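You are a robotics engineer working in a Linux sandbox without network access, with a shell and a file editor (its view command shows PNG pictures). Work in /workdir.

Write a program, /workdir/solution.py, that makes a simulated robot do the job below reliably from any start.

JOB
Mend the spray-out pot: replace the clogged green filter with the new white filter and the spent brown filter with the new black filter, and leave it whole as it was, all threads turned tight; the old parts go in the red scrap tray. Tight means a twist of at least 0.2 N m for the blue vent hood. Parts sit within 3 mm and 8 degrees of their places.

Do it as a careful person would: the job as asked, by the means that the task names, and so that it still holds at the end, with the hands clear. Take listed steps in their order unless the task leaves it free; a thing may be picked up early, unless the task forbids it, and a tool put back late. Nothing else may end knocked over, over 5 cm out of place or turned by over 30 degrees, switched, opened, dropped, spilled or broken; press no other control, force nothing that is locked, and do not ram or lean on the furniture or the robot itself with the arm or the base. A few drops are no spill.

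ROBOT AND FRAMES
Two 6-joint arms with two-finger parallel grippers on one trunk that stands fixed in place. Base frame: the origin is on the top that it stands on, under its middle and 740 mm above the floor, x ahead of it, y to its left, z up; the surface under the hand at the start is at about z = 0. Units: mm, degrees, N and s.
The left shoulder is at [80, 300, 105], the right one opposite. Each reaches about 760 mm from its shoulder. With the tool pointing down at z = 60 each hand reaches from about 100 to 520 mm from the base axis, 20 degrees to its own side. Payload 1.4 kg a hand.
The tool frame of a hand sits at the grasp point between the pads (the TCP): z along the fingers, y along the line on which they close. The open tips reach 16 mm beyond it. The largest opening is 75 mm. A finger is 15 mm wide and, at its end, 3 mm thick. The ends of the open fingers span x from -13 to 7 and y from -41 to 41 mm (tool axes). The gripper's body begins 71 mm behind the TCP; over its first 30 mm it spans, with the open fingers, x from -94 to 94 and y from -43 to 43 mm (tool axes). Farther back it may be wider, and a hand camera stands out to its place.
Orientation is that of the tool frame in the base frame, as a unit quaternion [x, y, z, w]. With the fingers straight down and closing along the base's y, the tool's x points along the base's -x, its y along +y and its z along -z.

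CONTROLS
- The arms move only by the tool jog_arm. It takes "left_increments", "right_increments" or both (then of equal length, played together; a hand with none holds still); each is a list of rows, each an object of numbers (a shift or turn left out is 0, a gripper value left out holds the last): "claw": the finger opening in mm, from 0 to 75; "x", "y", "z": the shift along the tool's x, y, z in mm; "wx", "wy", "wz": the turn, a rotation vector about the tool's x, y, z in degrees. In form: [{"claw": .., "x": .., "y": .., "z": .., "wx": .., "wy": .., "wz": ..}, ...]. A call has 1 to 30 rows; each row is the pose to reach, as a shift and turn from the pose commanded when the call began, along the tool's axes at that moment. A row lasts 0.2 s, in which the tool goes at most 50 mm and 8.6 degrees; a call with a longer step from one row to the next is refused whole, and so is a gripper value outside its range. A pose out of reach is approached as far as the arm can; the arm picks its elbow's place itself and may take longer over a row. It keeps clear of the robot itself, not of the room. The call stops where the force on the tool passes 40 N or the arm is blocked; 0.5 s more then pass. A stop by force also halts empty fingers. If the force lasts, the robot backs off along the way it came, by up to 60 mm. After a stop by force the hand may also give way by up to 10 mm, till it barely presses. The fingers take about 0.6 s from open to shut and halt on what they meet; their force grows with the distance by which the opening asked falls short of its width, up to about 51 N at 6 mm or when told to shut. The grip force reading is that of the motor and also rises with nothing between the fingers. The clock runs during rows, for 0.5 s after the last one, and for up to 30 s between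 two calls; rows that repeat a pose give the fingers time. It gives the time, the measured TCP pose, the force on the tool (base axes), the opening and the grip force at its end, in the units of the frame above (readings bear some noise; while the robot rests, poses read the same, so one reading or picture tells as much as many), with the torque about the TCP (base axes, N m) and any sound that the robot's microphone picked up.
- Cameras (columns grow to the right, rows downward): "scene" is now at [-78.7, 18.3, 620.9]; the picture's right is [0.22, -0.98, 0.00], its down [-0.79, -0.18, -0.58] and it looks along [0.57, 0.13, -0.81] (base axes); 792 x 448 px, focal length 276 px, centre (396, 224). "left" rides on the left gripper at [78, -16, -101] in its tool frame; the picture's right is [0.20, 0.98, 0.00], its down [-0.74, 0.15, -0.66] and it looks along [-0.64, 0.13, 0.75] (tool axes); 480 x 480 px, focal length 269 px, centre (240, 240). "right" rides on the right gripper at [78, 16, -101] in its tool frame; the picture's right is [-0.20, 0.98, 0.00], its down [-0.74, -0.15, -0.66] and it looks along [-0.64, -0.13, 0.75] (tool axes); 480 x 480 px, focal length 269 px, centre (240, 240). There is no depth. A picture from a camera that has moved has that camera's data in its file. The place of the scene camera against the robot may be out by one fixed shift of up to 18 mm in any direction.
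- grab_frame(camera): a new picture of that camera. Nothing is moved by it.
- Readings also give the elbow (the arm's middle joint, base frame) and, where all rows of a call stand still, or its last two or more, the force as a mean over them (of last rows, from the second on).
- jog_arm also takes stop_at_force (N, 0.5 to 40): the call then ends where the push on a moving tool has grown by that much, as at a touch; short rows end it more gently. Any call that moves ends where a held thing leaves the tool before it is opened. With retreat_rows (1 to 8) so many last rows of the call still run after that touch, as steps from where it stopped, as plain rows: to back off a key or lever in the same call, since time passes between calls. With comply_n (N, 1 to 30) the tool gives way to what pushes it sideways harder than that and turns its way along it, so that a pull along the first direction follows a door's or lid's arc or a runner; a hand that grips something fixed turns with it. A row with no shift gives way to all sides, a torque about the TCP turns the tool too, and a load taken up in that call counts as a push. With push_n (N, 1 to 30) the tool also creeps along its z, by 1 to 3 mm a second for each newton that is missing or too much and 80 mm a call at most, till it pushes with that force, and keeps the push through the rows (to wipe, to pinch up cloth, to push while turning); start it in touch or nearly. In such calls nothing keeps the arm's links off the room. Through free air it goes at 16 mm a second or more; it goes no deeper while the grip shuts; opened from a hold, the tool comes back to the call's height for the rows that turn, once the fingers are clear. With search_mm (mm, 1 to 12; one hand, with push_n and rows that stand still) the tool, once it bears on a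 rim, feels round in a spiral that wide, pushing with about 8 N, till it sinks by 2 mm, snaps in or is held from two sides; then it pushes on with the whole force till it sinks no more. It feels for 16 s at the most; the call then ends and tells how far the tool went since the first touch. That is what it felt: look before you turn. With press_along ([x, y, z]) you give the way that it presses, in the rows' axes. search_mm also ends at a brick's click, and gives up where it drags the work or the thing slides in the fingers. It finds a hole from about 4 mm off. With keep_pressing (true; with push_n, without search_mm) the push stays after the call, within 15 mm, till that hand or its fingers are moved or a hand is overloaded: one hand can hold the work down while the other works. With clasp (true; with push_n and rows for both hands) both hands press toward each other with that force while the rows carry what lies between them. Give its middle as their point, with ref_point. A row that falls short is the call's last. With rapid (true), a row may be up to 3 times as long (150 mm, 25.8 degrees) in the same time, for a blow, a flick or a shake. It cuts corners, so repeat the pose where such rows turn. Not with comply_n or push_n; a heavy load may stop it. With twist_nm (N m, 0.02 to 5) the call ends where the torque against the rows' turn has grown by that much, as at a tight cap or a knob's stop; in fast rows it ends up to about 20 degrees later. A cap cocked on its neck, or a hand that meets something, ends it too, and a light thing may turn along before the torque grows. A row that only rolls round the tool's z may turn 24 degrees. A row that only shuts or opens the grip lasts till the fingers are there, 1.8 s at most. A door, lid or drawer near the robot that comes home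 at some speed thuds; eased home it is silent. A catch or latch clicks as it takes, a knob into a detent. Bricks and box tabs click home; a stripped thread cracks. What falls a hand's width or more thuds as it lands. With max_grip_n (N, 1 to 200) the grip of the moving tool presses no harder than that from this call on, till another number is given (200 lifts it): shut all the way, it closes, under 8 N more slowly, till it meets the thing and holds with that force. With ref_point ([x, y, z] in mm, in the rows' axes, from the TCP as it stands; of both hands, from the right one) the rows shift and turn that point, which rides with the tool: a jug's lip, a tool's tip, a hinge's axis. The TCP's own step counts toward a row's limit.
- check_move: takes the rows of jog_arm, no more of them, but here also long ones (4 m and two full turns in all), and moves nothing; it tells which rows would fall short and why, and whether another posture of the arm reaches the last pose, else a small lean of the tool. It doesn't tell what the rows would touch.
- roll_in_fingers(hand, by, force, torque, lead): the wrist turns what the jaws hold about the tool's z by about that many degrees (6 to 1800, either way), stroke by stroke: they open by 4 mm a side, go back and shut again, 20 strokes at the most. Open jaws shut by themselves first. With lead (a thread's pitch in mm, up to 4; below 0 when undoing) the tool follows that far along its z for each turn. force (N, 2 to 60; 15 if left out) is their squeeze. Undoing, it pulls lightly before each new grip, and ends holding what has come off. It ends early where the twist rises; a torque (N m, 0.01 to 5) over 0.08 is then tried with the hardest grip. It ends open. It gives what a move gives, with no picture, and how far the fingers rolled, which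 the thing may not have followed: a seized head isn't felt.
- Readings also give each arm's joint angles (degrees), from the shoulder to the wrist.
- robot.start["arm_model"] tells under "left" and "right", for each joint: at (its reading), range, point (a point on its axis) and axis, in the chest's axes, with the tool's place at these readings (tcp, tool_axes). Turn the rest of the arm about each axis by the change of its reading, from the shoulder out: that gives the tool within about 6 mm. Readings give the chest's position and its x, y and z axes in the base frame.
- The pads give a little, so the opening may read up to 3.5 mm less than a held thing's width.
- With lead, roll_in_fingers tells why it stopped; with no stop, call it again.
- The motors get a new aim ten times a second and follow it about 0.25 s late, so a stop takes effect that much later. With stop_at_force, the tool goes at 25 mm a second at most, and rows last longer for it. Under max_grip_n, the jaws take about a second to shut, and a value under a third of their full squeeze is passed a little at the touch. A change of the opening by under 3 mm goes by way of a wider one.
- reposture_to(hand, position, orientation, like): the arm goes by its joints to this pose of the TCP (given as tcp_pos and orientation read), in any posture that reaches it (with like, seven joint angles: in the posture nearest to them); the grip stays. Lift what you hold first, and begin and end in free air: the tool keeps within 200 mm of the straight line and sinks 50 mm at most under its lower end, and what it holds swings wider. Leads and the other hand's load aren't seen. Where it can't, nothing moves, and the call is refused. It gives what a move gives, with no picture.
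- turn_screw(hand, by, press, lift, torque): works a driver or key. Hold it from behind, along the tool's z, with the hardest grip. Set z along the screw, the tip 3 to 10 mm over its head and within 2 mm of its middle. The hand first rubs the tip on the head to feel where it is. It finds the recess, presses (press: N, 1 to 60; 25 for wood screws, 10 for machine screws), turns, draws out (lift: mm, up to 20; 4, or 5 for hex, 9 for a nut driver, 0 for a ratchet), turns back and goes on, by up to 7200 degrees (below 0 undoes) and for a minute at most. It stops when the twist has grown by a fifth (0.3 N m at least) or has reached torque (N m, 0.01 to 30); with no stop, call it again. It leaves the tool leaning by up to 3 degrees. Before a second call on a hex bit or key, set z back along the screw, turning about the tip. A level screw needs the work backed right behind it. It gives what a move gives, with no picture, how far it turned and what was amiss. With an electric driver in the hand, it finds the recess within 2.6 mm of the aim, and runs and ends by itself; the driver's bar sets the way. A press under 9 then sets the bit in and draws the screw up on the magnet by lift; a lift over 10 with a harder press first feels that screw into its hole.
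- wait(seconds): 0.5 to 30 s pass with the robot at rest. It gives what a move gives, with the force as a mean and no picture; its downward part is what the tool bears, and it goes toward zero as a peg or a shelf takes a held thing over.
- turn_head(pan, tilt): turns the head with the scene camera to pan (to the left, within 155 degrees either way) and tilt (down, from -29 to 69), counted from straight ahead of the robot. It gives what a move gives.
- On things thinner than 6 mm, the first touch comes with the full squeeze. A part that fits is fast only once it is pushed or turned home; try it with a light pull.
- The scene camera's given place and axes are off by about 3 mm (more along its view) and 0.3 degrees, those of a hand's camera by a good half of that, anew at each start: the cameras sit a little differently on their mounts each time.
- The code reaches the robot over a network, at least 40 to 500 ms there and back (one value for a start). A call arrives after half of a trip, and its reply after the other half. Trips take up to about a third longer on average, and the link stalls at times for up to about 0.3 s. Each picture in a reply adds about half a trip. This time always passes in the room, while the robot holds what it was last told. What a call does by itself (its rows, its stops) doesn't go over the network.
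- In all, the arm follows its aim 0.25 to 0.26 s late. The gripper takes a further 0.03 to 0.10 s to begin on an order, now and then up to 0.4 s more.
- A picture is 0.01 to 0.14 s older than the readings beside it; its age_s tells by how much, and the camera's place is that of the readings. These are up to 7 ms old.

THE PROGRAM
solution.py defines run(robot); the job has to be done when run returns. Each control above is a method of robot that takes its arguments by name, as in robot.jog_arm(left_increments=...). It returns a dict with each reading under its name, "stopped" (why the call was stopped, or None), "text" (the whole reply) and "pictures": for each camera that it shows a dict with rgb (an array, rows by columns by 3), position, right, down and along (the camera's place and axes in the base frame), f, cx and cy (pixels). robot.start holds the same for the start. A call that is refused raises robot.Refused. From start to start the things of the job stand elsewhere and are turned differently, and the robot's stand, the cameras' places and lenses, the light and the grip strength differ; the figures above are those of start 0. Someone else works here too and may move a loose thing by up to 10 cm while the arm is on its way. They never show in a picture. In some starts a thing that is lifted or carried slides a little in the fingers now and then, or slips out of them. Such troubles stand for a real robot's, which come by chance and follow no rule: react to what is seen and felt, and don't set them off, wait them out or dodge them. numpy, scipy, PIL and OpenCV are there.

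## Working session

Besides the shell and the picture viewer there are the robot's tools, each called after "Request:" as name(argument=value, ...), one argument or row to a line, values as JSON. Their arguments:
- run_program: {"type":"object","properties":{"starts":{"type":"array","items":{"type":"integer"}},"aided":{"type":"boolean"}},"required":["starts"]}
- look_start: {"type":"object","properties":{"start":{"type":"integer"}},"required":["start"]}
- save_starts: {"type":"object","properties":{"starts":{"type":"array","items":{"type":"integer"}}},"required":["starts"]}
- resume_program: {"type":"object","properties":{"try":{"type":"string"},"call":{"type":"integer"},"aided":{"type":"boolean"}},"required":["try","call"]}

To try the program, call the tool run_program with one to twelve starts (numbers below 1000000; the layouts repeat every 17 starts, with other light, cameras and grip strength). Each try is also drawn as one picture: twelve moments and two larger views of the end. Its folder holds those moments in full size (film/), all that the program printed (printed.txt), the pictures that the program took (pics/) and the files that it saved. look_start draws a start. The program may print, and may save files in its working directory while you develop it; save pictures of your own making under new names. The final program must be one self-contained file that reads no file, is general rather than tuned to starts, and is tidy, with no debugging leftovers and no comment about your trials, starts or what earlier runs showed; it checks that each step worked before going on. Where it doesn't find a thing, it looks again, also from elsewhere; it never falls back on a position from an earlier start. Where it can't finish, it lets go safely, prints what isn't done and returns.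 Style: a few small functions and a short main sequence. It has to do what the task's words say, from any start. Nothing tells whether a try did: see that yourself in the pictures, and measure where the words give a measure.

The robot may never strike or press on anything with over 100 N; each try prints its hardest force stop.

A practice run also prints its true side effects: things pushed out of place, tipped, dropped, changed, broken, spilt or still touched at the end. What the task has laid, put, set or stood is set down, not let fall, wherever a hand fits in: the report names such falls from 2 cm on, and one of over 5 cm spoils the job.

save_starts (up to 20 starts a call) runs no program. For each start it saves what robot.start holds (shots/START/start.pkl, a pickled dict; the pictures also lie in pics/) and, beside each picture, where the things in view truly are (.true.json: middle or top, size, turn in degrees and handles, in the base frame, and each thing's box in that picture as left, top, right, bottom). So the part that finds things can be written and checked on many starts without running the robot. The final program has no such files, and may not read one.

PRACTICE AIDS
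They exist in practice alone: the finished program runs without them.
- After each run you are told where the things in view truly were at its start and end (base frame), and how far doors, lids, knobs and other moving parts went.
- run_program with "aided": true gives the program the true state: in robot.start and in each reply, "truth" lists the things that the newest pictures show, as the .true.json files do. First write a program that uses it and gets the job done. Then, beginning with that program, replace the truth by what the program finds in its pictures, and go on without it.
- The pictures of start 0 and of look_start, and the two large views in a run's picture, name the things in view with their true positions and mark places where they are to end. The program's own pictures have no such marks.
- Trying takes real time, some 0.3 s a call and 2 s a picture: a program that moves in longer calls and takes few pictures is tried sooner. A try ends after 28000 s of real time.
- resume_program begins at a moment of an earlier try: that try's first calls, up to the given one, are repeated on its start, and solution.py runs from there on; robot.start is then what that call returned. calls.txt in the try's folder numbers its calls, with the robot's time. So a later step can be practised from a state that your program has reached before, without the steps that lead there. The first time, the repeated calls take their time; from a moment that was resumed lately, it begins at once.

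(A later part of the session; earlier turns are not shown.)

```bash
cd /workdir; cat src/c_vision.py; cat dev.py; cat t_scene.py
```

```text
# ---------------------------------------------------------------- seeing

PLAN_STEP = 2.5
PLAN = np.stack(np.meshgrid(np.arange(-60, 680, PLAN_STEP), np.arange(-620, 620, PLAN_STEP), 0.0,
                            indexing='ij'), axis=-1)[:, :, 0]


class View:
    """A picture with its camera. `free` marks the pixels that the hand does not cover."""

    def __init__(self, picture, shift=(0, 0, 0)):
        axes = Rotation.from_matrix(np.array([picture['right'], picture['down'], picture['along']]).T)
        self.pose = frame(np.add(picture['position'], shift), axes.as_rotvec(degrees=True))
        self.focal, self.centre = picture['f'], np.array([picture['cx'], picture['cy']]) - 0.5
        self.rgb = cv2.GaussianBlur(picture['rgb'].astype(np.float32), (0, 0), 0.6)
        self.grey = self.rgb.mean(axis=2)
        self.free = np.pad(np.ones(np.subtract(self.grey.shape, 6), np.uint8), 3)

    def project(self, points):
        local = apply(inv(self.pose), points)
        return local[..., :2] / np.maximum(local[..., 2:], 1) * self.focal + self.centre

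    def cover(self, points):
        hull = cv2.convexHull(self.project(points).round().astype(np.int32))
        cv2.fillConvexPoly(self.free, hull, 0)
        cv2.polylines(self.free, [hull], True, 0, 3)

    @staticmethod
    def sample(image, pixels):
        count = pixels.size // 2
        rows = np.resize(pixels.astype(np.float32), (count // 1024 + 1, 1024, 2))
        values = cv2.remap(image, rows, None, cv2.INTER_LINEAR).reshape(-1, *image.shape[2:])
        return values[:count].reshape(pixels.shape[:-1] + image.shape[2:])

    def plan(self, image, z):
        """The image as seen from above, supposing that all of it lies at height z."""
        return self.sample(image, self.project(PLAN + z * UP))

    def tones(self):
        """Logarithms of red, green and blue, against the colour of the table."""
        logs = np.log(self.rgb + 4)
        table = (self.plan(self.free, 0) > 0) & (norm(PLAN - [200, 0, 0], axis=-1) < 400)
        return logs - np.median(self.plan(logs, 0)[table] if table.any() else logs[0], axis=0)

    def trace(self, shape, pose):
        """The shape's edges: points, their pixels, outward normals in the picture, looks."""
        points, directions, looks = shape.edges(apply(inv(pose), self.pose[:3, 3]))
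        pixels = self.project(apply(pose, points))
        along = unit(self.project(apply(pose, points + directions)) - pixels)
        return points, pixels, np.c_[-along[:, 1], along[:, 0]], looks

    def contrast(self, pixels, normals, looks, reach):
        """Offsets along the normals, and how well the picture shows each edge at them."""
        offsets = np.arange(-reach - 2, reach + 2.1, 0.5)
        grey = self.sample(self.grey, pixels[..., None, :] + offsets[:, None] * normals[:, None])
        step = grey[..., 6:-2] - grey[..., 2:-6]
        inner, outer = grey[..., 4:-4] - grey[..., :-8], grey[..., 4:-4] - grey[..., 8:]
        found = np.choose(looks[:, None], [abs(step), step, -step, np.minimum(inner, outer),
                                           -np.maximum(inner, outer)])
        return offsets[4:-4], found / (grey.mean(axis=-1, keepdims=True) + 10)

    def nearest_edges(self, pixels, normals, looks, reach):
        """How far along its normal each edge lies, and a weight for it."""
        offsets, found = self.contrast(pixels, normals, looks, reach + 0.5)
        peaks = np.where(found[:, 1:-1] >= np.maximum(found[:, :-2], found[:, 2:]), found[:, 1:-1], 0).clip(0)
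        best = np.argmax(np.sqrt(peaks) * np.exp(-0.5 * (offsets[1:-1] / reach) ** 2), axis=1)
        rows = np.arange(len(best))
        a, b, c = (found[rows, best + k] for k in range(3))
        fraction = np.clip((c - a) / np.maximum(2 * b - a - c, 1e-6), -1, 1)
        return offsets[best + 1] + fraction / 4, np.clip((peaks[rows, best] - 0.03) / 0.15, 0, 1)


def fit(view, shape, start, spread, reaches=(5, 4, 3, 2, 1.5, 1.5)):
    """Draw a pose onto the picture's edges. spread: how far shift and turn may plausibly be off.

    Returns the share of the outline that matches, and the pose.
    """
    change, stiffness = np.zeros(6), np.array(spread, float) ** -2
    for reach in reaches:
        traced = view.trace(shape, nudged(start, change[:3], change[3:]))
        shown = view.sample(view.free, traced[1]) > 0
        if shown.mean() < 0.3:
            return 0.0, start
        points, pixels, normals, looks = (column[shown] for column in traced)
        offsets, weights = view.nearest_edges(pixels, normals, looks, reach)
        moved = [view.project(apply(nudged(start, c[:3], c[3:]), points)) for c in change + 0.1 * np.eye(6)]
        slopes = 10 * ((np.array(moved) - pixels) * normals).sum(axis=2).T
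        step = np.zeros(6)
        for _ in range(4):
            trust = 0.5 * weights / (1 + (4 * (offsets - slopes @ step) / reach) ** 2)
            step = np.linalg.solve(slopes.T @ (trust[:, None] * slopes) + np.diag(stiffness),
                                   slopes.T @ (trust * offsets) - stiffness * change)
        change += step
    match = np.mean(weights * np.exp(-((offsets - slopes @ step) / 0.7) ** 2))
    return float(match), nudged(start, change[:3], change[3:])


def search(view, shape, guesses, radius, spread):
    """Slide each guessed pose about within a radius, fit the likeliest, return the best match and pose."""
    steps = np.linspace(-radius, radius, 2 * int(radius / 2.5) + 1)
    shifts = np.array([(x, y, 0) for x in steps for y in steps if np.hypot(x, y) <= radius * 1.1])
    starts = []
    for guess in guesses:
        points, _, normals, looks = (column[::2] for column in view.trace(shape, guess))
        pixels = view.project(apply(guess, points) + shifts[:, None])
        shown = view.sample(view.free, pixels) > 0
        strength = np.clip(view.contrast(pixels, normals, looks, 1.5)[1].max(axis=-1) / 0.3, 0, 1)
        scores = (strength * shown).sum(axis=1) / np.maximum(shown.sum(axis=1), 0.5 * len(points))
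        for _ in range(2):
            best = scores.argmax()
            starts.append((scores[best], nudged(guess, shifts[best])))
            scores[norm(shifts - shifts[best], axis=1) < 6] = 0
    starts.sort(key=lambda s: -s[0])
    return max((fit(view, shape, pose, spread) for _, pose in starts[:5]), key=lambda s: s[0])


def patches(view, image, z, inside, outside, headings=(0,), count=6, size=40):
    """Poses at height z where the image is higher inside than outside (regions in x, y), best first."""
    plan, shown = view.plan(image, z), view.plan(view.free, z).astype(np.float32)
    steps = np.arange(-size, size + 1, PLAN_STEP)
    points = np.stack(np.meshgrid(steps, steps, 0.0, indexing='ij'), axis=-1)[:, :, 0]

    def mean_over(region, heading):
        kernel = region(*np.moveaxis(apply(frame(turn=-heading * UP), points), -1, 0)[:2]).astype(np.float32)
        return cv2.filter2D(plan * shown, -1, kernel) / np.maximum(cv2.filter2D(shown, -1, kernel), kernel.sum() / 2)

    scores = np.array([mean_over(inside, h) - mean_over(outside, h) for h in headings])
    best = scores.max(axis=0) * shown
    cells = np.argwhere((best == ndimage.maximum_filter(best, 13)) & (best > 0))
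    cells = sorted(map(tuple, cells), key=lambda cell: -best[cell])[:count]
    return [(best[c], upright(PLAN[c] + z * UP, heading=headings[scores[:, c[0], c[1]].argmax()])) for c in cells]


def between(inner, outer):
    return lambda x, y: (np.hypot(x, y) >= inner) & (np.hypot(x, y) <= outer)


def spot_tray(view):
    red, green, _ = np.moveaxis(view.tones(), -1, 0)
    found = patches(view, (red - green > 0.7).astype(np.float32), 18, lambda x, y: (abs(x) < 83) & (abs(y) < 68),
                    lambda x, y: np.maximum(abs(x) - 88, abs(y) - 73).__floordiv__(12) == 0, range(0, 180, 5), 1, 130)
    return [nudged(pose, -18 * UP) for score, pose in found if score > 0.5]


def spot_leaflet(view):
    found = patches(view, view.tones().mean(axis=2).clip(-0.2, 0.5), 0,
                    lambda x, y: (abs(x - 7) < 6) & (abs(y) < 210), lambda x, y: (abs(x + 7) < 6) & (abs(y) < 210),
                    range(-80, 81, 2), 3, 220)
    fits = [fit(view, LEAFLET, pose @ frame((0, slide, 0)), (10, 30, 8, 0.5, 2, 3), (12, 8, 6, 4, 3, 2))
            for _, pose in found for slide in (-50, -25, 0, 25, 50)]
    return [pose for match, pose in sorted(fits, key=lambda s: -s[0])[:1] if match > 0.25]


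def spot_hood(view, z):
    """Where a hood may stand with its underside at height z."""
    red, _, blue = np.moveaxis(view.tones(), -1, 0)
    found = patches(view, (blue - red).clip(0, 1), z + HOOD_HEIGHT, between(0, 28), between(33, 40))
    fits = [search(view, HOOD, [nudged(pose, -HOOD_HEIGHT * UP, turn * UP) for turn in range(0, 45, 9)], 12,
                   (5, 5, 5, 1, 1, 10)) for score, pose in found[:4] if score > 0.15]
    return sorted(fits, key=lambda s: -s[0])


def colour_of(view, pose):
    """The colour of the filter at a pose."""
    face = view.project(apply(pose, 15.5 * circle(24) + FILTER_HEIGHT * UP))
    red, green, blue = np.median(view.sample(view.tones(), face), axis=0)
    return red, green, blue


def tilted(pose):
    return [pose] + [nudged(pose, turn=18 * axis) for axis in circle(6)]


def spot_filter(view, name):
    grey = view.tones().mean(axis=2)
    if name == 'white':
        shape, image, outside = WHITE_FILTER, grey, lambda x, y: between(0, 7)(x, y) | between(26, 28)(x, y)
    else:
        shape, image, outside = DARK_FILTER, -grey, between(27, 36)
    found = patches(view, image, 19, between(11, 19), outside, count=25)
    fits = [search(view, shape, tilted(nudged(pose, -FILTER_HEIGHT * UP)), 5, (5, 5, 5, 8, 8, 1))+(score,)
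            for score, pose in found if score > 0.1]
    return sorted(fits, key=lambda s: -s[0])


import numpy as np, pickle, os
from scipy.spatial.transform import Rotation as Rot
np.set_printoptions(precision=1,suppress=True,linewidth=200)
BASE={'left':np.array([60,300.]),'right':np.array([60,-300.])}
def orient(az,lean,roll=0):
    return (Rot.from_euler('z',az,degrees=True)*Rot.from_euler('y',180-lean,degrees=True)*Rot.from_euler('z',roll,degrees=True)).as_matrix()
def azim(h,p): return np.degrees(np.arctan2(p[1]-BASE[h][1],p[0]-BASE[h][0]))
class Arm:
    def __init__(s,robot,h):
        s.r=robot; s.h=h; s.last=robot.start; s.p,s.R=s.meas()
    def meas(s):
        return np.array(s.last[s.h+'_tcp_pos'],float),Rot.from_quat(s.last[s.h+'_orientation']).as_matrix()
    def show(s,tag=''):
        p,R=s.meas(); L=s.last; h=s.h
        print(tag,'t',L['t'],'p',p,'err',p-s.p,'rot',Rot.from_matrix(R@s.R.T).as_rotvec(degrees=True),'F',L[h+'_wrist_force'],'T',L[h+'_ft_torque'],'gap',L[h+'_finger_gap'],L[h+'_finger_force'],'q',L[h+'_joint angles'],L['stopped'])
    def repo(s,p,R):
        s.last=s.r.reposture_to(hand=s.h,position=list(map(float,p)),orientation=list(Rot.from_matrix(R).as_quat())); s.p,s.R=np.array(p,float),R
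    def rows(s,poses,claw=None):
        out=[]
        for p,R in poses:
            d=s.R.T@(p-s.p); w=Rot.from_matrix(s.R.T@R).as_rotvec(degrees=True)
            row=dict(zip(('x','y','z','wx','wy','wz'),map(float,np.r_[d,w])))
            if claw is not None: row['claw']=claw
            out.append(row)
        return out
    def go(s,p,R=None,claw=None,step=25,astep=6,hold=0,**kw):
        p=np.array(p,float); R=s.R if R is None else R
        w=Rot.from_matrix(R@s.R.T).as_rotvec()
        n=int(min(30-hold,max(1,np.ceil(np.linalg.norm(p-s.p)/step),np.ceil(np.degrees(np.linalg.norm(w))/astep))))
        poses=[(s.p+(p-s.p)*k/n,Rot.from_rotvec(w*k/n).as_matrix()@s.R) for k in range(1,n+1)]
        poses+=poses[-1:]*hold
        s.last=s.r.jog_arm(**{s.h+'_increments':s.rows(poses,claw)},**kw); s.p,s.R=p,R
        return s.last
LOG=[]
def snap(robot,cam,tag):
    r=robot.grab_frame(camera=cam); r['tag']=tag; LOG.append(r); pickle.dump(LOG,open('log.pkl','wb')); return r
def truth(r,name):
    for t in r['truth']:
        if t['name']==name: return t
import builtins,sys
_f=None
def log(*a):
    global _f
    if _f is None: _f=open('log.txt','w')
    builtins.print(*a,file=_f,flush=True)
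print=log
import sys,pickle,json,time,glob
exec(''.join(open(f).read() for f in sorted(glob.glob('src/[abc]_*.py'))))
np.set_printoptions(precision=1,suppress=True,linewidth=200)
for i in map(int,sys.argv[1:]):
    s=pickle.load(open(f'shots/{i}/start.pkl','rb')); v=View(s['pictures']['scene'])
    T={t['name']:t for t in json.load(open(f'shots/{i}/pics/000_scene.true.json'))['things']}
    t0=time.time(); o=f'{i:2d}'
    tr=T['red scrap tray']; o+=' tray '+' '.join(f"{p[:2,3]-tr['centre'][:2]} {(heading_of(p[:,0])-tr['yaw']+90)%180-90:.0f}" for p in spot_tray(v))
    lf=T['spray-out pot leaflet']; o+=' leaf '+' '.join(f"{apply(p,[96,0,0])-np.r_[lf['centre'][:2],0]} {(heading_of(p[:,0])-lf['yaw']-90):.0f} {angle_between(p[:3,2],UP):.0f}" for p in spot_leaflet(v))
    h=T['blue vent hood']; o+=' hood '+' '.join(f"{m:.2f}{apply(p,[0,0,23])-h['centre']}" for m,p in spot_hood(v,98)[:2])
    print(o,'%.1fs'%(time.time()-t0))
    for n in ('white','black'):
        c=T.get(n+' filter',{}).get('centre',[0,0,0])
        print('     ',n,' | '.join(f"{m:.2f} {sc:.2f} {np.round(apply(p,[0,0,8])-c).astype(int)} {np.array(colour_of(v,p))}" for m,p,sc in spot_filter(v,n)[:3]))
```

```bash
cd /workdir; cat solution.py; cat kin.py; cat vis0.py; cat geo3.py; cat lg.py tile.py
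```

```text
import sys,os
sys.path.insert(0,'/workdir')
from dev import *
from vis0 import *
def tr(r): return [ (t['centre'],t['yaw'],t['tilt']) for t in r['truth'] if 'hood' in t['name'] or t['name']=='spray-out pot']
def run(robot):
    A=Arm(robot,'right'); A.last=robot.wait(seconds=.5); A.p,A.R=A.meas()
    hood=np.array([294,-29,150.]); az=50
    def see(tag):
        r=snap(robot,'right',tag); r['read']=A.last
        o=hood_pose(r['pictures']['right'],hood)
        if o: print('   ',tag,o[0][:3],'tilt',np.degrees(o[0][3:5]),'yaw %.1f'%(np.degrees(o[0][5])%45),tr(r))
        else: print('   ',tag,'none',tr(r))
        return o[0] if o else None
    A.go([289.5,-30,146],orient(az,20)); A.go([289.5,-30,140]); A.show('set'); see('set')
    A.go(A.p,claw=75,hold=1); 
    TH=(-45,0,45); C=[]
    for th in TH:
        A.go([292,-28,165],orient(az+th,20),hold=1); C.append(see('cal')[:3])
    C=np.array(C)+[[0,2,0],[-1.5,1.3,0],[-2,0,0]]; co=np.polyfit(TH,C,2)
    def pose(th,dz): return np.array([th*th,th,1])@co+[0,0,dz],orient(az+th,20)
    def arc(t0,t1,z0,z1,claw=None,**kw):
        n=int(np.ceil(abs(t1-t0)/7.5)); P=[pose(t0+(t1-t0)*k/n,z0+(z1-z0)*k/n) for k in range(1,n+1)]
        A.last=robot.jog_arm(right_increments=A.rows(P,claw),**kw); A.p,A.R=P[-1]
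    dz=-12
    A.go(*pose(45,dz),step=10)
    for k in range(12):
        A.go(A.p,claw=0,hold=2,max_grip_n=30); A.show('shut')
        arc(45,-45,dz-2,dz-3,twist_nm=.2); A.show('turn'); print(A.last['text'].split('\n')[-1][:200] if A.last['stopped'] else '')
        x=see('turn')
        if A.last['stopped']: break
        dz=x[2]-pose(-45,0)[0][2]-12
        A.go(A.p,claw=75,hold=1)
        arc(-45,45,dz,dz)
    print(A.last['text'])
    A.p,A.R=A.meas()
    for k in range(8):
        A.go(A.p,Rot.from_euler('z',-2,degrees=True).as_matrix()@A.R,hold=2); A.show('more'); see('more')
import numpy as np
from scipy.spatial.transform import Rotation as Rot
from scipy.optimize import least_squares
class Kin:
    def __init__(s,m,chest):
        s.at=np.array(m['at']); s.rng=np.array(m['range']); s.pt=np.array(m['point'])+chest; s.ax=np.array(m['axis'])
        s.p0=np.array(m['tcp'])+chest; s.R0=np.array(m['tool_axes']).T
        s.idx=[i for i in range(7) if np.linalg.norm(s.ax[i])>.5]
    def fk(s,q):
        p,R=s.p0,s.R0
        for i in reversed(s.idx):
            r=Rot.from_rotvec(s.ax[i]/np.linalg.norm(s.ax[i])*np.radians(q[i]-s.at[i])).as_matrix()
            p=r@(p-s.pt[i])+s.pt[i]; R=r@R
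        return p,R
    def ik(s,p,R,q0=None):
        q=np.array(s.at if q0 is None else q0,float)
        def f(x):
            q[s.idx]=x; a,b=s.fk(q)
            return np.r_[a-p,200*Rot.from_matrix(b@R.T).as_rotvec()]
        r=least_squares(f,q[s.idx].copy()); q[s.idx]=r.x
        return q,np.linalg.norm(r.fun)
import numpy as np,cv2
from scipy.spatial.transform import Rotation as Rot
from scipy.optimize import least_squares
from scipy import ndimage as ndi
def camR(pic):
    R=np.array([pic['right'],pic['down'],pic['along']],float).T
    u,_,vt=np.linalg.svd(R); return u@vt
def proj(pic,P):
    c=(np.atleast_2d(P)-pic['position'])@camR(pic)
    return c[:,:2]/c[:,2:]*pic['f']+[pic['cx']-.5,pic['cy']-.5]
def rays(pic,uv):
    uv=np.atleast_2d(uv); d=np.c_[(uv-[pic['cx']-.5,pic['cy']-.5])/pic['f'],np.ones(len(uv))]
    return d@camR(pic).T
def holes(pic):
    im=pic['rgb'].astype(float); r,g,b=im[...,0],im[...,1],im[...,2]
    blue=(b-r>0.3*b+4)
    lab,n=ndi.label(blue); k=1+np.argmax(np.bincount(lab.ravel())[1:]); m=lab==k
    hl,n=ndi.label(ndi.binary_fill_holes(m)&~m)
    out=[]
    v=b-r
    for j in range(1,n+1):
        h=hl==j
        if h.sum()<12: continue
        big=ndi.binary_dilation(h,iterations=2); ring=ndi.binary_dilation(big,iterations=2)&~big
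        bg=np.median(b[ring]); fg=np.percentile(b[h],30)
        w=np.clip((bg-b)/(bg-fg),0,1)*big; w[w<.15]=0
        y,x=ndi.center_of_mass(w); out.append((x,y,w.sum()))
    return np.array(out)
def spots(pic,size=19):
    b=cv2.GaussianBlur(pic['rgb'][...,2].astype(np.float32),(0,0),.6)+3
    bg=cv2.morphologyEx(cv2.GaussianBlur(b,(0,0),1),cv2.MORPH_CLOSE,cv2.getStructuringElement(cv2.MORPH_ELLIPSE,(size,size)))
    ratio=b/bg
    lab,n=ndi.label(ratio<.62); out=[]
    for j,sl in enumerate(ndi.find_objects(lab),1):
        h,w=sl[0].stop-sl[0].start,sl[1].stop-sl[1].start
        if max(h,w)>size or min(h,w)<2: continue
        sl=tuple(slice(max(s.start-2,0),s.stop+2) for s in sl); m=lab[sl]==j
        if m.sum()<8: continue
        lo=np.percentile(ratio[sl][m],25)
        wt=np.clip((.85-ratio[sl])/(.85-lo),0,1)*ndi.binary_dilation(m,iterations=2)
        y,x=ndi.center_of_mass(wt); out.append((x+sl[1].start,y+sl[0].start))
    return np.array(out)
def hood_pose(pic,guess,RH=17.,tol=40):
    uv=spots(pic); d=rays(pic,uv); P=pic['position']+d*((guess[2]-pic['position'][2])/d[:,2:])
    ok=(np.linalg.norm(P-guess,axis=1)<tol+RH)&(d[:,2]<0); uv=uv[ok]; P=P[ok]
    Z=P[:,0]+1j*P[:,1]; best=None; e=np.exp(1j*np.arange(8)*np.pi/4)
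    for i in range(len(Z)):
        for j in range(len(Z)):
            for k in (2,3,4):
                if i==j: continue
                a=(Z[j]-Z[i])/(e[k]-1)
                if not .7*RH<abs(a)<1.35*RH: continue
                D=np.abs((Z[i]-a+a*e)[:,None]-Z); sc=np.minimum(D.min(1),4).sum()
                if best is None or sc<best[0]: best=(sc,Z[i]-a,a,D)
    if best is None: return None
    sc,c,a,D=best; use=D.min(1)<4; pts=uv[D.argmin(1)]
    if use.sum()<6: return None
    def model(x):
        t=x[5]+np.arange(8)*np.pi/4
        return x[:3]+Rot.from_rotvec([x[3],x[4],0]).apply(np.c_[RH*np.cos(t),RH*np.sin(t),0*t])
    s=least_squares(lambda x:(proj(pic,model(x))-pts)[use].ravel(),[c.real,c.imag,guess[2],0,0,np.angle(a)])
    return s.x,np.sqrt(np.mean(s.fun**2)),use.sum()
from v1 import *
import pickle
from scipy.optimize import least_squares
from scipy.spatial.transform import Rotation as Ro
np.set_printoptions(precision=1,suppress=True,linewidth=200)
def mount(h):
    s=1 if h=='right' else -1
    T=np.eye(4); T[:3,:3]=Ro.from_matrix([[-.2023*s,-.739,-.6426],[.9793,-.152*s,-.1334*s],[.0008*s,-.6563,.7545]]).as_matrix(); T[:3,3]=[77.7,16*s,-101]; return T
V=[]
for i in range(17):
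    s=pickle.load(open(f'shots/{i}/start.pkl','rb'))
    for h in ('right','left'):
        v=View(s['pictures'][h]); v.pose=mount(h); V.append(v)
v=V[4]
px={'B0':((174.5,232),(312.5,206)),'F0':((166.5,216.5),(312,190.5)),'O0':((163,216),(317,189.5)),'O1':((146,243),(341,220)),'O2':((75,325),(449,299))}
G={}
for k,(a,b) in px.items():
    r=least_squares(lambda x:np.r_[v.project(np.array([x[0],-x[1]+x[3]*0,x[2]]))-a,v.project(np.array(x[:3]))-b],[0,40,0,0.]); G[k]=r.x[:3]-[0,37.5,0]; print(k,G[k],r.fun)
r=least_squares(lambda x:v.project(np.array([x[0],-37.5,x[1]]))-[182.5,350],[0,0.]); print(r.x)
X=np.array([[r.x[0],0,r.x[1]],G['B0']*[1,0,1],G['F0']*[1,0,1],G['O0'],G['O1'],G['O2']])
def pts(X):
    P=[];D=[]
    for a,b,n in zip(X[:-1],X[1:],(12,4,2,5,12)):
        t=(np.arange(n)+.5)/n; P.append(a+t[:,None]*(b-a)); D.append(np.tile(unit(b-a),(n,1)))
    P=np.vstack(P)+[0,37.5,0]; D=np.vstack(D)
    return np.vstack([P,P*[1,-1,1]]),np.vstack([D,D*[1,-1,1]])
sh=np.zeros((len(V),3)); X0=X.copy()
for reach in (8,6,4,3,2,1.5,1.5,1.5):
    M=[]
    for v,d in zip(V,sh):
        P,D=pts(X); uv=v.project(P+d); t=unit(v.project(P+d+D)-uv); n=np.c_[-t[:,1],t[:,0]]
        n[len(n)//2:]*=-1
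        off,w=measure(v,uv,-n,np.full(len(uv),DARK),reach); M.append((uv-n*off[:,None],n,w))
    def f(x):
        Xx=x[:18].reshape(6,3); s=x[18:].reshape(-1,3); P,_=pts(Xx)
        return np.r_[np.concatenate([((v.project(P+d)-m[0])*m[1]).sum(1)*m[2]**.5 for v,d,m in zip(V,s,M)]),(Xx-X0).ravel()*(.3 if reach<4 else 3),Xx[:3,1]*100,s.mean(0)*100,s.ravel()*.1]
    r=least_squares(f,np.r_[X.ravel(),sh.ravel()],loss='soft_l1',f_scale=.3,max_nfev=6); X=r.x[:18].reshape(6,3); sh=r.x[18:].reshape(-1,3)
    print(reach,np.median(abs(r.fun[:len(V)*70])).round(2),np.mean([m[2].mean() for m in M]).round(2))
print(X); print(sh.std(0)); print(sh.T); print(np.array([m[2].mean() for m in M]))
import sys,pickle,cv2,numpy as np
# lg.py run ncols scale crop idx...
run,nc,sc=sys.argv[1],int(sys.argv[2]),float(sys.argv[3]); c=list(map(int,sys.argv[4].split(',')))
L=pickle.load(open(f'/workdir/runs/{run}/log.pkl','rb')); ims=[]
for i in (map(int,sys.argv[5:]) if len(sys.argv)>5 else range(len(L))):
    n,p=list(L[i]['pictures'].items())[0]; im=p['rgb'][:,:,::-1]
    if n=='scene': im=im[:,156:636]
    im=cv2.resize(np.ascontiguousarray(im[c[1]:c[3],c[0]:c[2]]),None,fx=sc,fy=sc,interpolation=cv2.INTER_CUBIC if sc>1 else cv2.INTER_AREA)
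    cv2.putText(im,f"{i} {L[i].get('tag','')}",(4,14),0,.45,(0,255,255),1); ims.append(im)
H=max(i.shape[0] for i in ims);W=max(i.shape[1] for i in ims)
ims=[np.pad(i,((0,H-i.shape[0]),(0,W-i.shape[1]),(0,0))) for i in ims]
while len(ims)%nc: ims.append(ims[0]*0)
cv2.imwrite('/workdir/pics/z.png',np.vstack([np.hstack(ims[k:k+nc]) for k in range(0,len(ims),nc)]))
import sys,cv2,numpy as np
# tile.py out ncols scale files...
out,nc,sc=sys.argv[1],int(sys.argv[2]),float(sys.argv[3])
ims=[]
for f in sys.argv[4:]:
    crop=None
    if ':' in f: f,c=f.split(':'); crop=list(map(int,c.split(',')))
    im=cv2.imread(f)
    if crop: im=im[crop[1]:crop[3],crop[0]:crop[2]]
    im=cv2.resize(im,None,fx=sc,fy=sc,interpolation=cv2.INTER_CUBIC if sc>1 else cv2.INTER_AREA)
    cv2.putText(im,'/'.join(f.split('/')[-3:]).replace('pics/','')[:-4],(4,14),0,.45,(0,255,255),1); ims.append(im)
H=max(i.shape[0] for i in ims);W=max(i.shape[1] for i in ims)
ims=[np.pad(i,((0,H-i.shape[0]),(0,W-i.shape[1]),(0,0))) for i in ims]
while len(ims)%nc: ims.append(ims[0]*0)
cv2.imwrite(out,np.vstack([np.hstack(ims[k:k+nc]) for k in range(0,len(ims),nc)]))
```

View /workdir/start0/pics/000_scene.png

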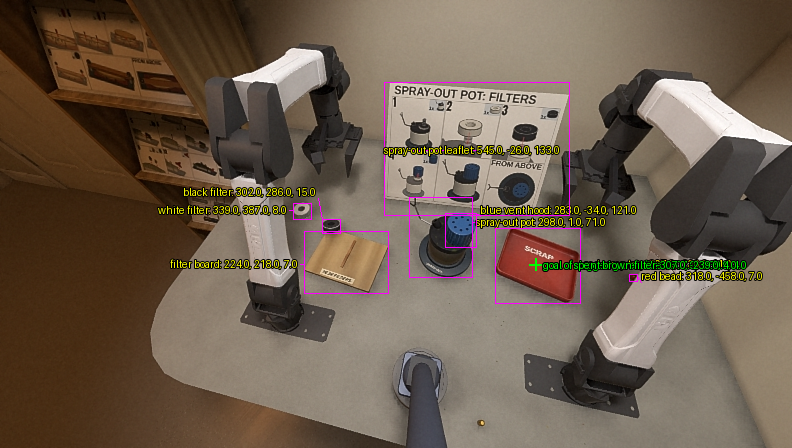

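```bash
cd /workdir; python tile.py pics/z.png 3 0.66 $(for i in 0 1 2 3 4 5 6 7 8 9 10 11 12 13 14 15 16; do echo shots/$i/pics/000_scene.png; done); cat shots/0/pics/000_scene.true.json | head -c 3500; python -c "
import pickle
s=pickle.load(open('shots/0/start.pkl','rb'))
print(s.keys()); print(s['arm_model'])"
```

```text
{"time_s": 0.0, "things": [{"name": "spray-out pot", "centre": [298.0, 1.0, 71.0], "size": [172.0, 132.0, 142.0], "yaw": -112.0, "tilt": 0, "foot_top_z": [0.0, 142.0], "box": [409, 197, 472, 277]}, {"name": "white filter", "centre": [339.0, 387.0, 8.0], "size": [45.0, 45.0, 16.0], "yaw": -113.0, "tilt": 0, "foot_top_z": [0.0, 16.0], "box": [293, 203, 311, 219]}, {"name": "black filter", "centre": [302.0, 286.0, 15.0], "size": [45.0, 45.0, 16.0], "yaw": -75.0, "tilt": 21, "foot_top_z": [-2.0, 32.0], "box": [322, 219, 340, 233]}, {"name": "blue vent hood", "centre": [283.0, -34.0, 121.0], "size": [58.0, 58.0, 46.0], "yaw": -112.0, "tilt": 0, "foot_top_z": [98.0, 144.0], "box": [445, 213, 476, 247]}, {"name": "scrap tray", "top": [307.0, -239.0, 4.0], "size": [164.0, 134.0], "yaw": -105.0}, {"name": "red scrap tray", "centre": [307.0, -239.0, 11.0], "size": [170.0, 140.0, 22.0], "yaw": -105.0, "tilt": 0, "foot_top_z": [0.0, 22.0], "box": [495, 228, 580, 303]}, {"name": "red bead", "centre": [318.0, -458.0, 7.0], "size": [16.0, 16.0, 15.0], "yaw": -89.0, "tilt": 0, "foot_top_z": [0.0, 15.0], "box": [629, 274, 637, 281]}, {"name": "filter board", "centre": [224.0, 218.0, 7.0], "size": [170.0, 130.0, 14.0], "yaw": -97.0, "tilt": 0, "foot_top_z": [0.0, 14.0], "box": [304, 231, 388, 293]}, {"name": "spray-out pot leaflet", "centre": [545.0, -26.0, 133.0], "size": [420.0, 193.0, 265.0], "yaw": -86.0, "tilt": 0, "foot_top_z": [0.0, 265.0], "box": [384, 82, 569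, 215]}]}dict_keys(['stopped', 'text', 't', 'left_tcp_pos', 'left_orientation', 'left_wrist_force', 'left_ft_torque', 'left_finger_gap', 'left_finger_force', 'left_joint angles', 'left_elbow', 'right_tcp_pos', 'right_orientation', 'right_wrist_force', 'right_ft_torque', 'right_finger_gap', 'right_finger_force', 'right_joint angles', 'right_elbow', 'chest position', 'chest axes', 'head pan, tilt', 'pictures', 'arm_model'])
{'left': {'at': [0.26, 24.66, 0.0, 75.36, 79.57, 89.71, 0.43], 'range': [[-148.0, 173.0], [-88.0, 118.0], [0.0, 0.0], [2.0, 175.0], [-88.0, 88.0], [2.0, 178.0], [-118.0, 118.0]], 'point': [[60.0, 300.0, -40.9], [80.0, 299.9, 0.0], [80.0, 299.9, 0.0], [190.2, 299.4, 240.0], [441.9, 298.2, 256.4], [481.9, 298.1, 182.7], [442.6, 298.1, 147.1]], 'axis': [[0.0, 0.0, -1.0], [0.0046, 1.0, 0.0], [0.0, 0.0, 0.0], [0.0046, 1.0, 0.0], [0.0046, 1.0, 0.0], [1.0, -0.0046, 0.007], [-0.007, 0.0051, 1.0]], 'slides': [False, False, False, False, False, False, False], 'tcp': [399.5, 297.3, 15.8], 'tool_axes': [[-1.0, -0.0029, -0.007], [-0.0029, 1.0, -0.0051], [0.007, -0.0051, -1.0]]}, 'right': {'at': [0.24, 24.89, 0.0, 72.74, 82.13, 89.72, 0.34], 'range': [[-148.0, 173.0], [-88.0, 118.0], [0.0, 0.0], [2.0, 175.0], [-88.0, 88.0], [2.0, 178.0], [-118.0, 118.0]], 'point': [[60.0, -300.0, -40.9], [80.0, -299.9, 0.0], [80.0, -299.9, 0.0], [191.1, -299.4, 239.5], [441.9, -298.4, 266.5], [481.7, -298.2, 192.7], [442.4, -298.2, 157.2]], 'axis': [[0.0, 0.0, 1.0], [-0.0042, 1.0, 0.0], [0.0, 0.0, 0.0], [-0.0042, 1.0, 0.0], [-0.0042, 1.0, 0.0], [-1.0, -0.0042, -0.0044], [0.0044, 0.005, -1.0]], 'slides': [False, False, False, False, False, False, False], 'tcp': [398.9, -297.5, 26.0], 'tool_axes': [[-1.0, 0.0016, -0.0043], [0.0016, 1.0, 0.005], [0.0044, 0.005, -1.0]]}}
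```

View /workdir/pics/z.png

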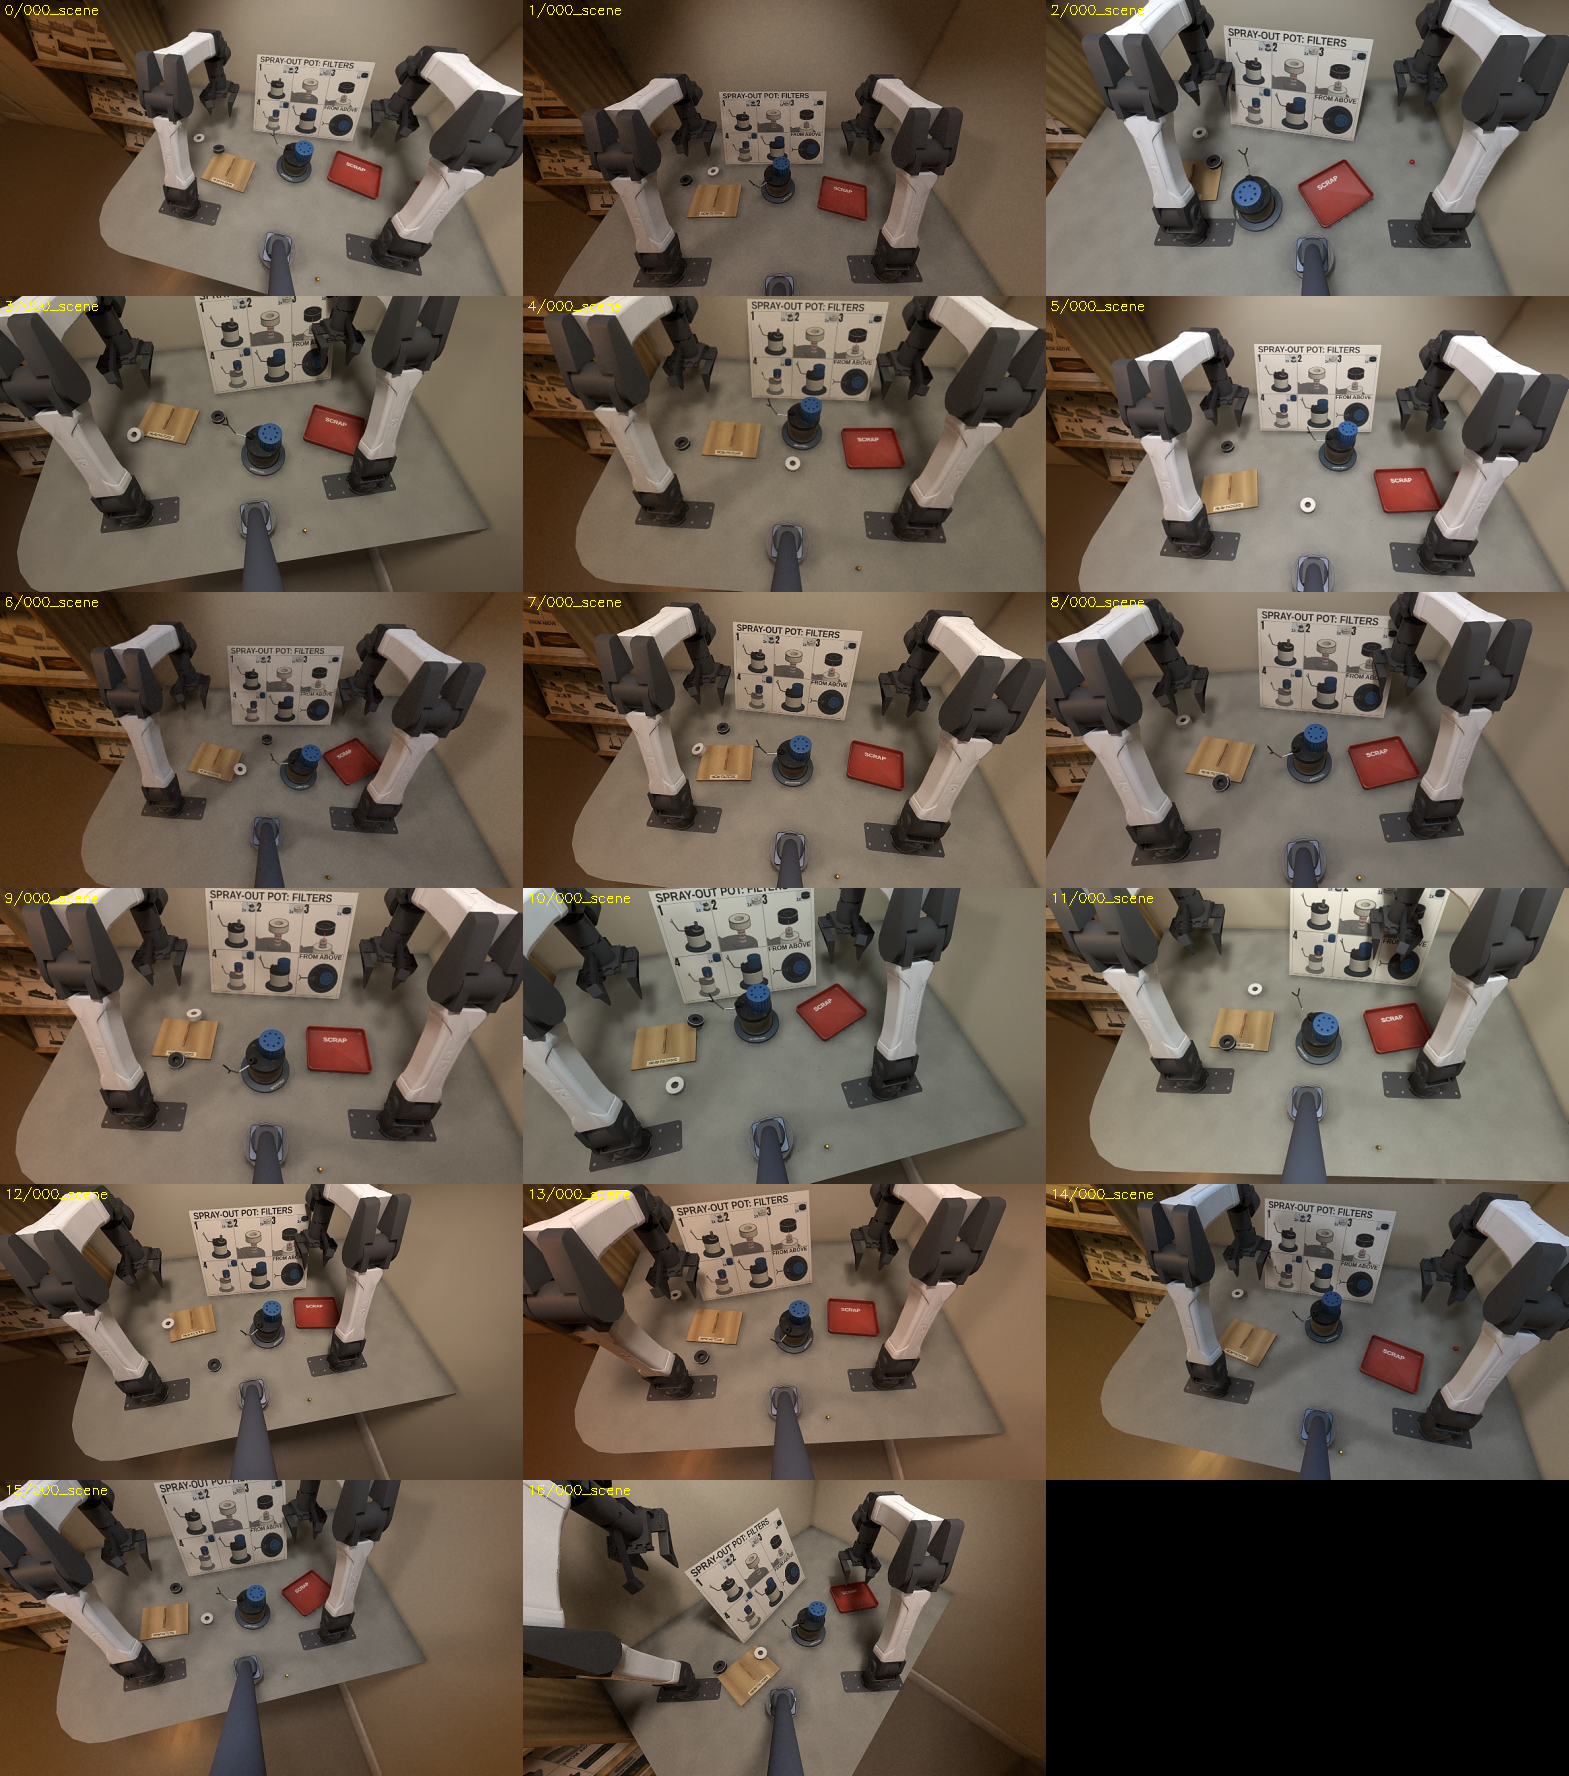

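```bash
cd /workdir; python lg.py 007_start0 5 0.8 0,0,480,480; python - <<'E'
import json
for i in range(17):
    T={t['name']:t for t in json.load(open(f'shots/{i}/pics/000_scene.true.json'))['things']}
    def g(n):
        t=T.get(n); return '-' if not t else f"{[int(c) for c in t['centre']]} y{int(t['yaw'])} t{t['tilt']}"
    print(i,'H',g('blue vent hood'),'W',g('white filter'),'B',g('black filter'),'T',g('red scrap tray'),'L',g('spray-out pot leaflet'))
E
```

```text
0 H [283, -34, 121] y-112 t0 W [339, 387, 8] y-113 t0 B [302, 286, 15] y-75 t21 T [307, -239, 11] y-105 t0 L [545, -26, 133] y-86 t0
1 H [341, -6, 121] y-51 t0 W [408, 273, 8] y105 t0 B [368, 372, 8] y111 t0 T [286, -233, 11] y-107 t0 L [548, 23, 133] y-90 t0
2 H [110, 141, 121] y-165 t0 W [372, 370, 8] y135 t0 B [259, 294, 17] y165 t0 T [169, -66, 11] y-58 t0 L [476, 53, 133] y-100 t0
3 H [175, -61, 121] y-117 t0 W [302, 336, 15] y109 t21 B [337, 82, 8] y98 t0 T [236, -279, 11] y-119 t0 L [540, -119, 133] y-88 t0
4 H [337, -48, 121] y-93 t0 W [220, -6, 8] y33 t0 B [272, 343, 8] y1 t0 T [289, -247, 11] y-86 t0 L [582, -57, 133] y-89 t0
5 H [371, -87, 121] y-86 t0 W [180, 22, 8] y131 t0 B [382, 321, 8] y94 t0 T [249, -275, 11] y-84 t0 L [574, 14, 133] y-88 t0
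6 H [208, -122, 121] y-80 t0 W [199, 104, 13] y-82 t15 B [340, 14, 8] y60 t0 T [266, -305, 11] y-60 t0 L [521, -38, 133] y-86 t0
7 H [243, -8, 121] y-87 t0 W [274, 327, 14] y-180 t17 B [375, 272, 8] y-38 t0 T [277, -256, 11] y-101 t0 L [562, 36, 133] y-92 t0
8 H [264, -51, 121] y-72 t0 W [447, 363, 8] y13 t0 B [212, 211, 14] y46 t17 T [241, -248, 11] y-81 t0 L [543, -111, 133] y-102 t0
9 H [202, -6, 121] y-52 t0 W [364, 232, 13] y114 t15 B [207, 251, 14] y-6 t17 T [260, -193, 11] y-92 t0 L [556, -18, 133] y-92 t0
10 H [318, -39, 121] y-97 t0 W [180, 211, 8] y-132 t0 B [364, 150, 15] y94 t22 T [311, -246, 11] y-68 t0 L [530, -30, 133] y-93 t0
11 H [160, -39, 121] y-143 t0 W [354, 174, 8] y-3 t0 B [164, 228, 17] y156 t0 T [226, -259, 11] y-78 t0 L [498, -149, 133] y-95 t0
12 H [225, -99, 121] y-55 t0 W [308, 275, 17] y-164 t0 B [121, 116, 8] y126 t0 T [266, -290, 11] y-99 t0 L [509, -86, 133] y-94 t0
13 H [231, -53, 121] y-37 t0 W [403, 388, 8] y49 t0 B [153, 256, 8] y-154 t0 T [280, -252, 11] y-98 t0 L [508, 93, 133] y-80 t0
14 H [334, 13, 121] y-53 t0 W [409, 372, 8] y-150 t0 B - T [226, -200, 11] y-105 t0 L [559, 71, 133] y-90 t0
15 H [200, -74, 121] y-109 t0 W [219, 109, 8] y73 t0 B [382, 216, 8] y-149 t0 T [243, -289, 11] y-65 t0 L [527, -48, 133] y-90 t0
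16 H [262, -125, 121] y-68 t0 W [168, 70, 17] y128 t0 B [127, 208, 13] y-162 t14 T [413, -321, 11] y-81 t0 L [439, 78, 133] y-39 t0
```

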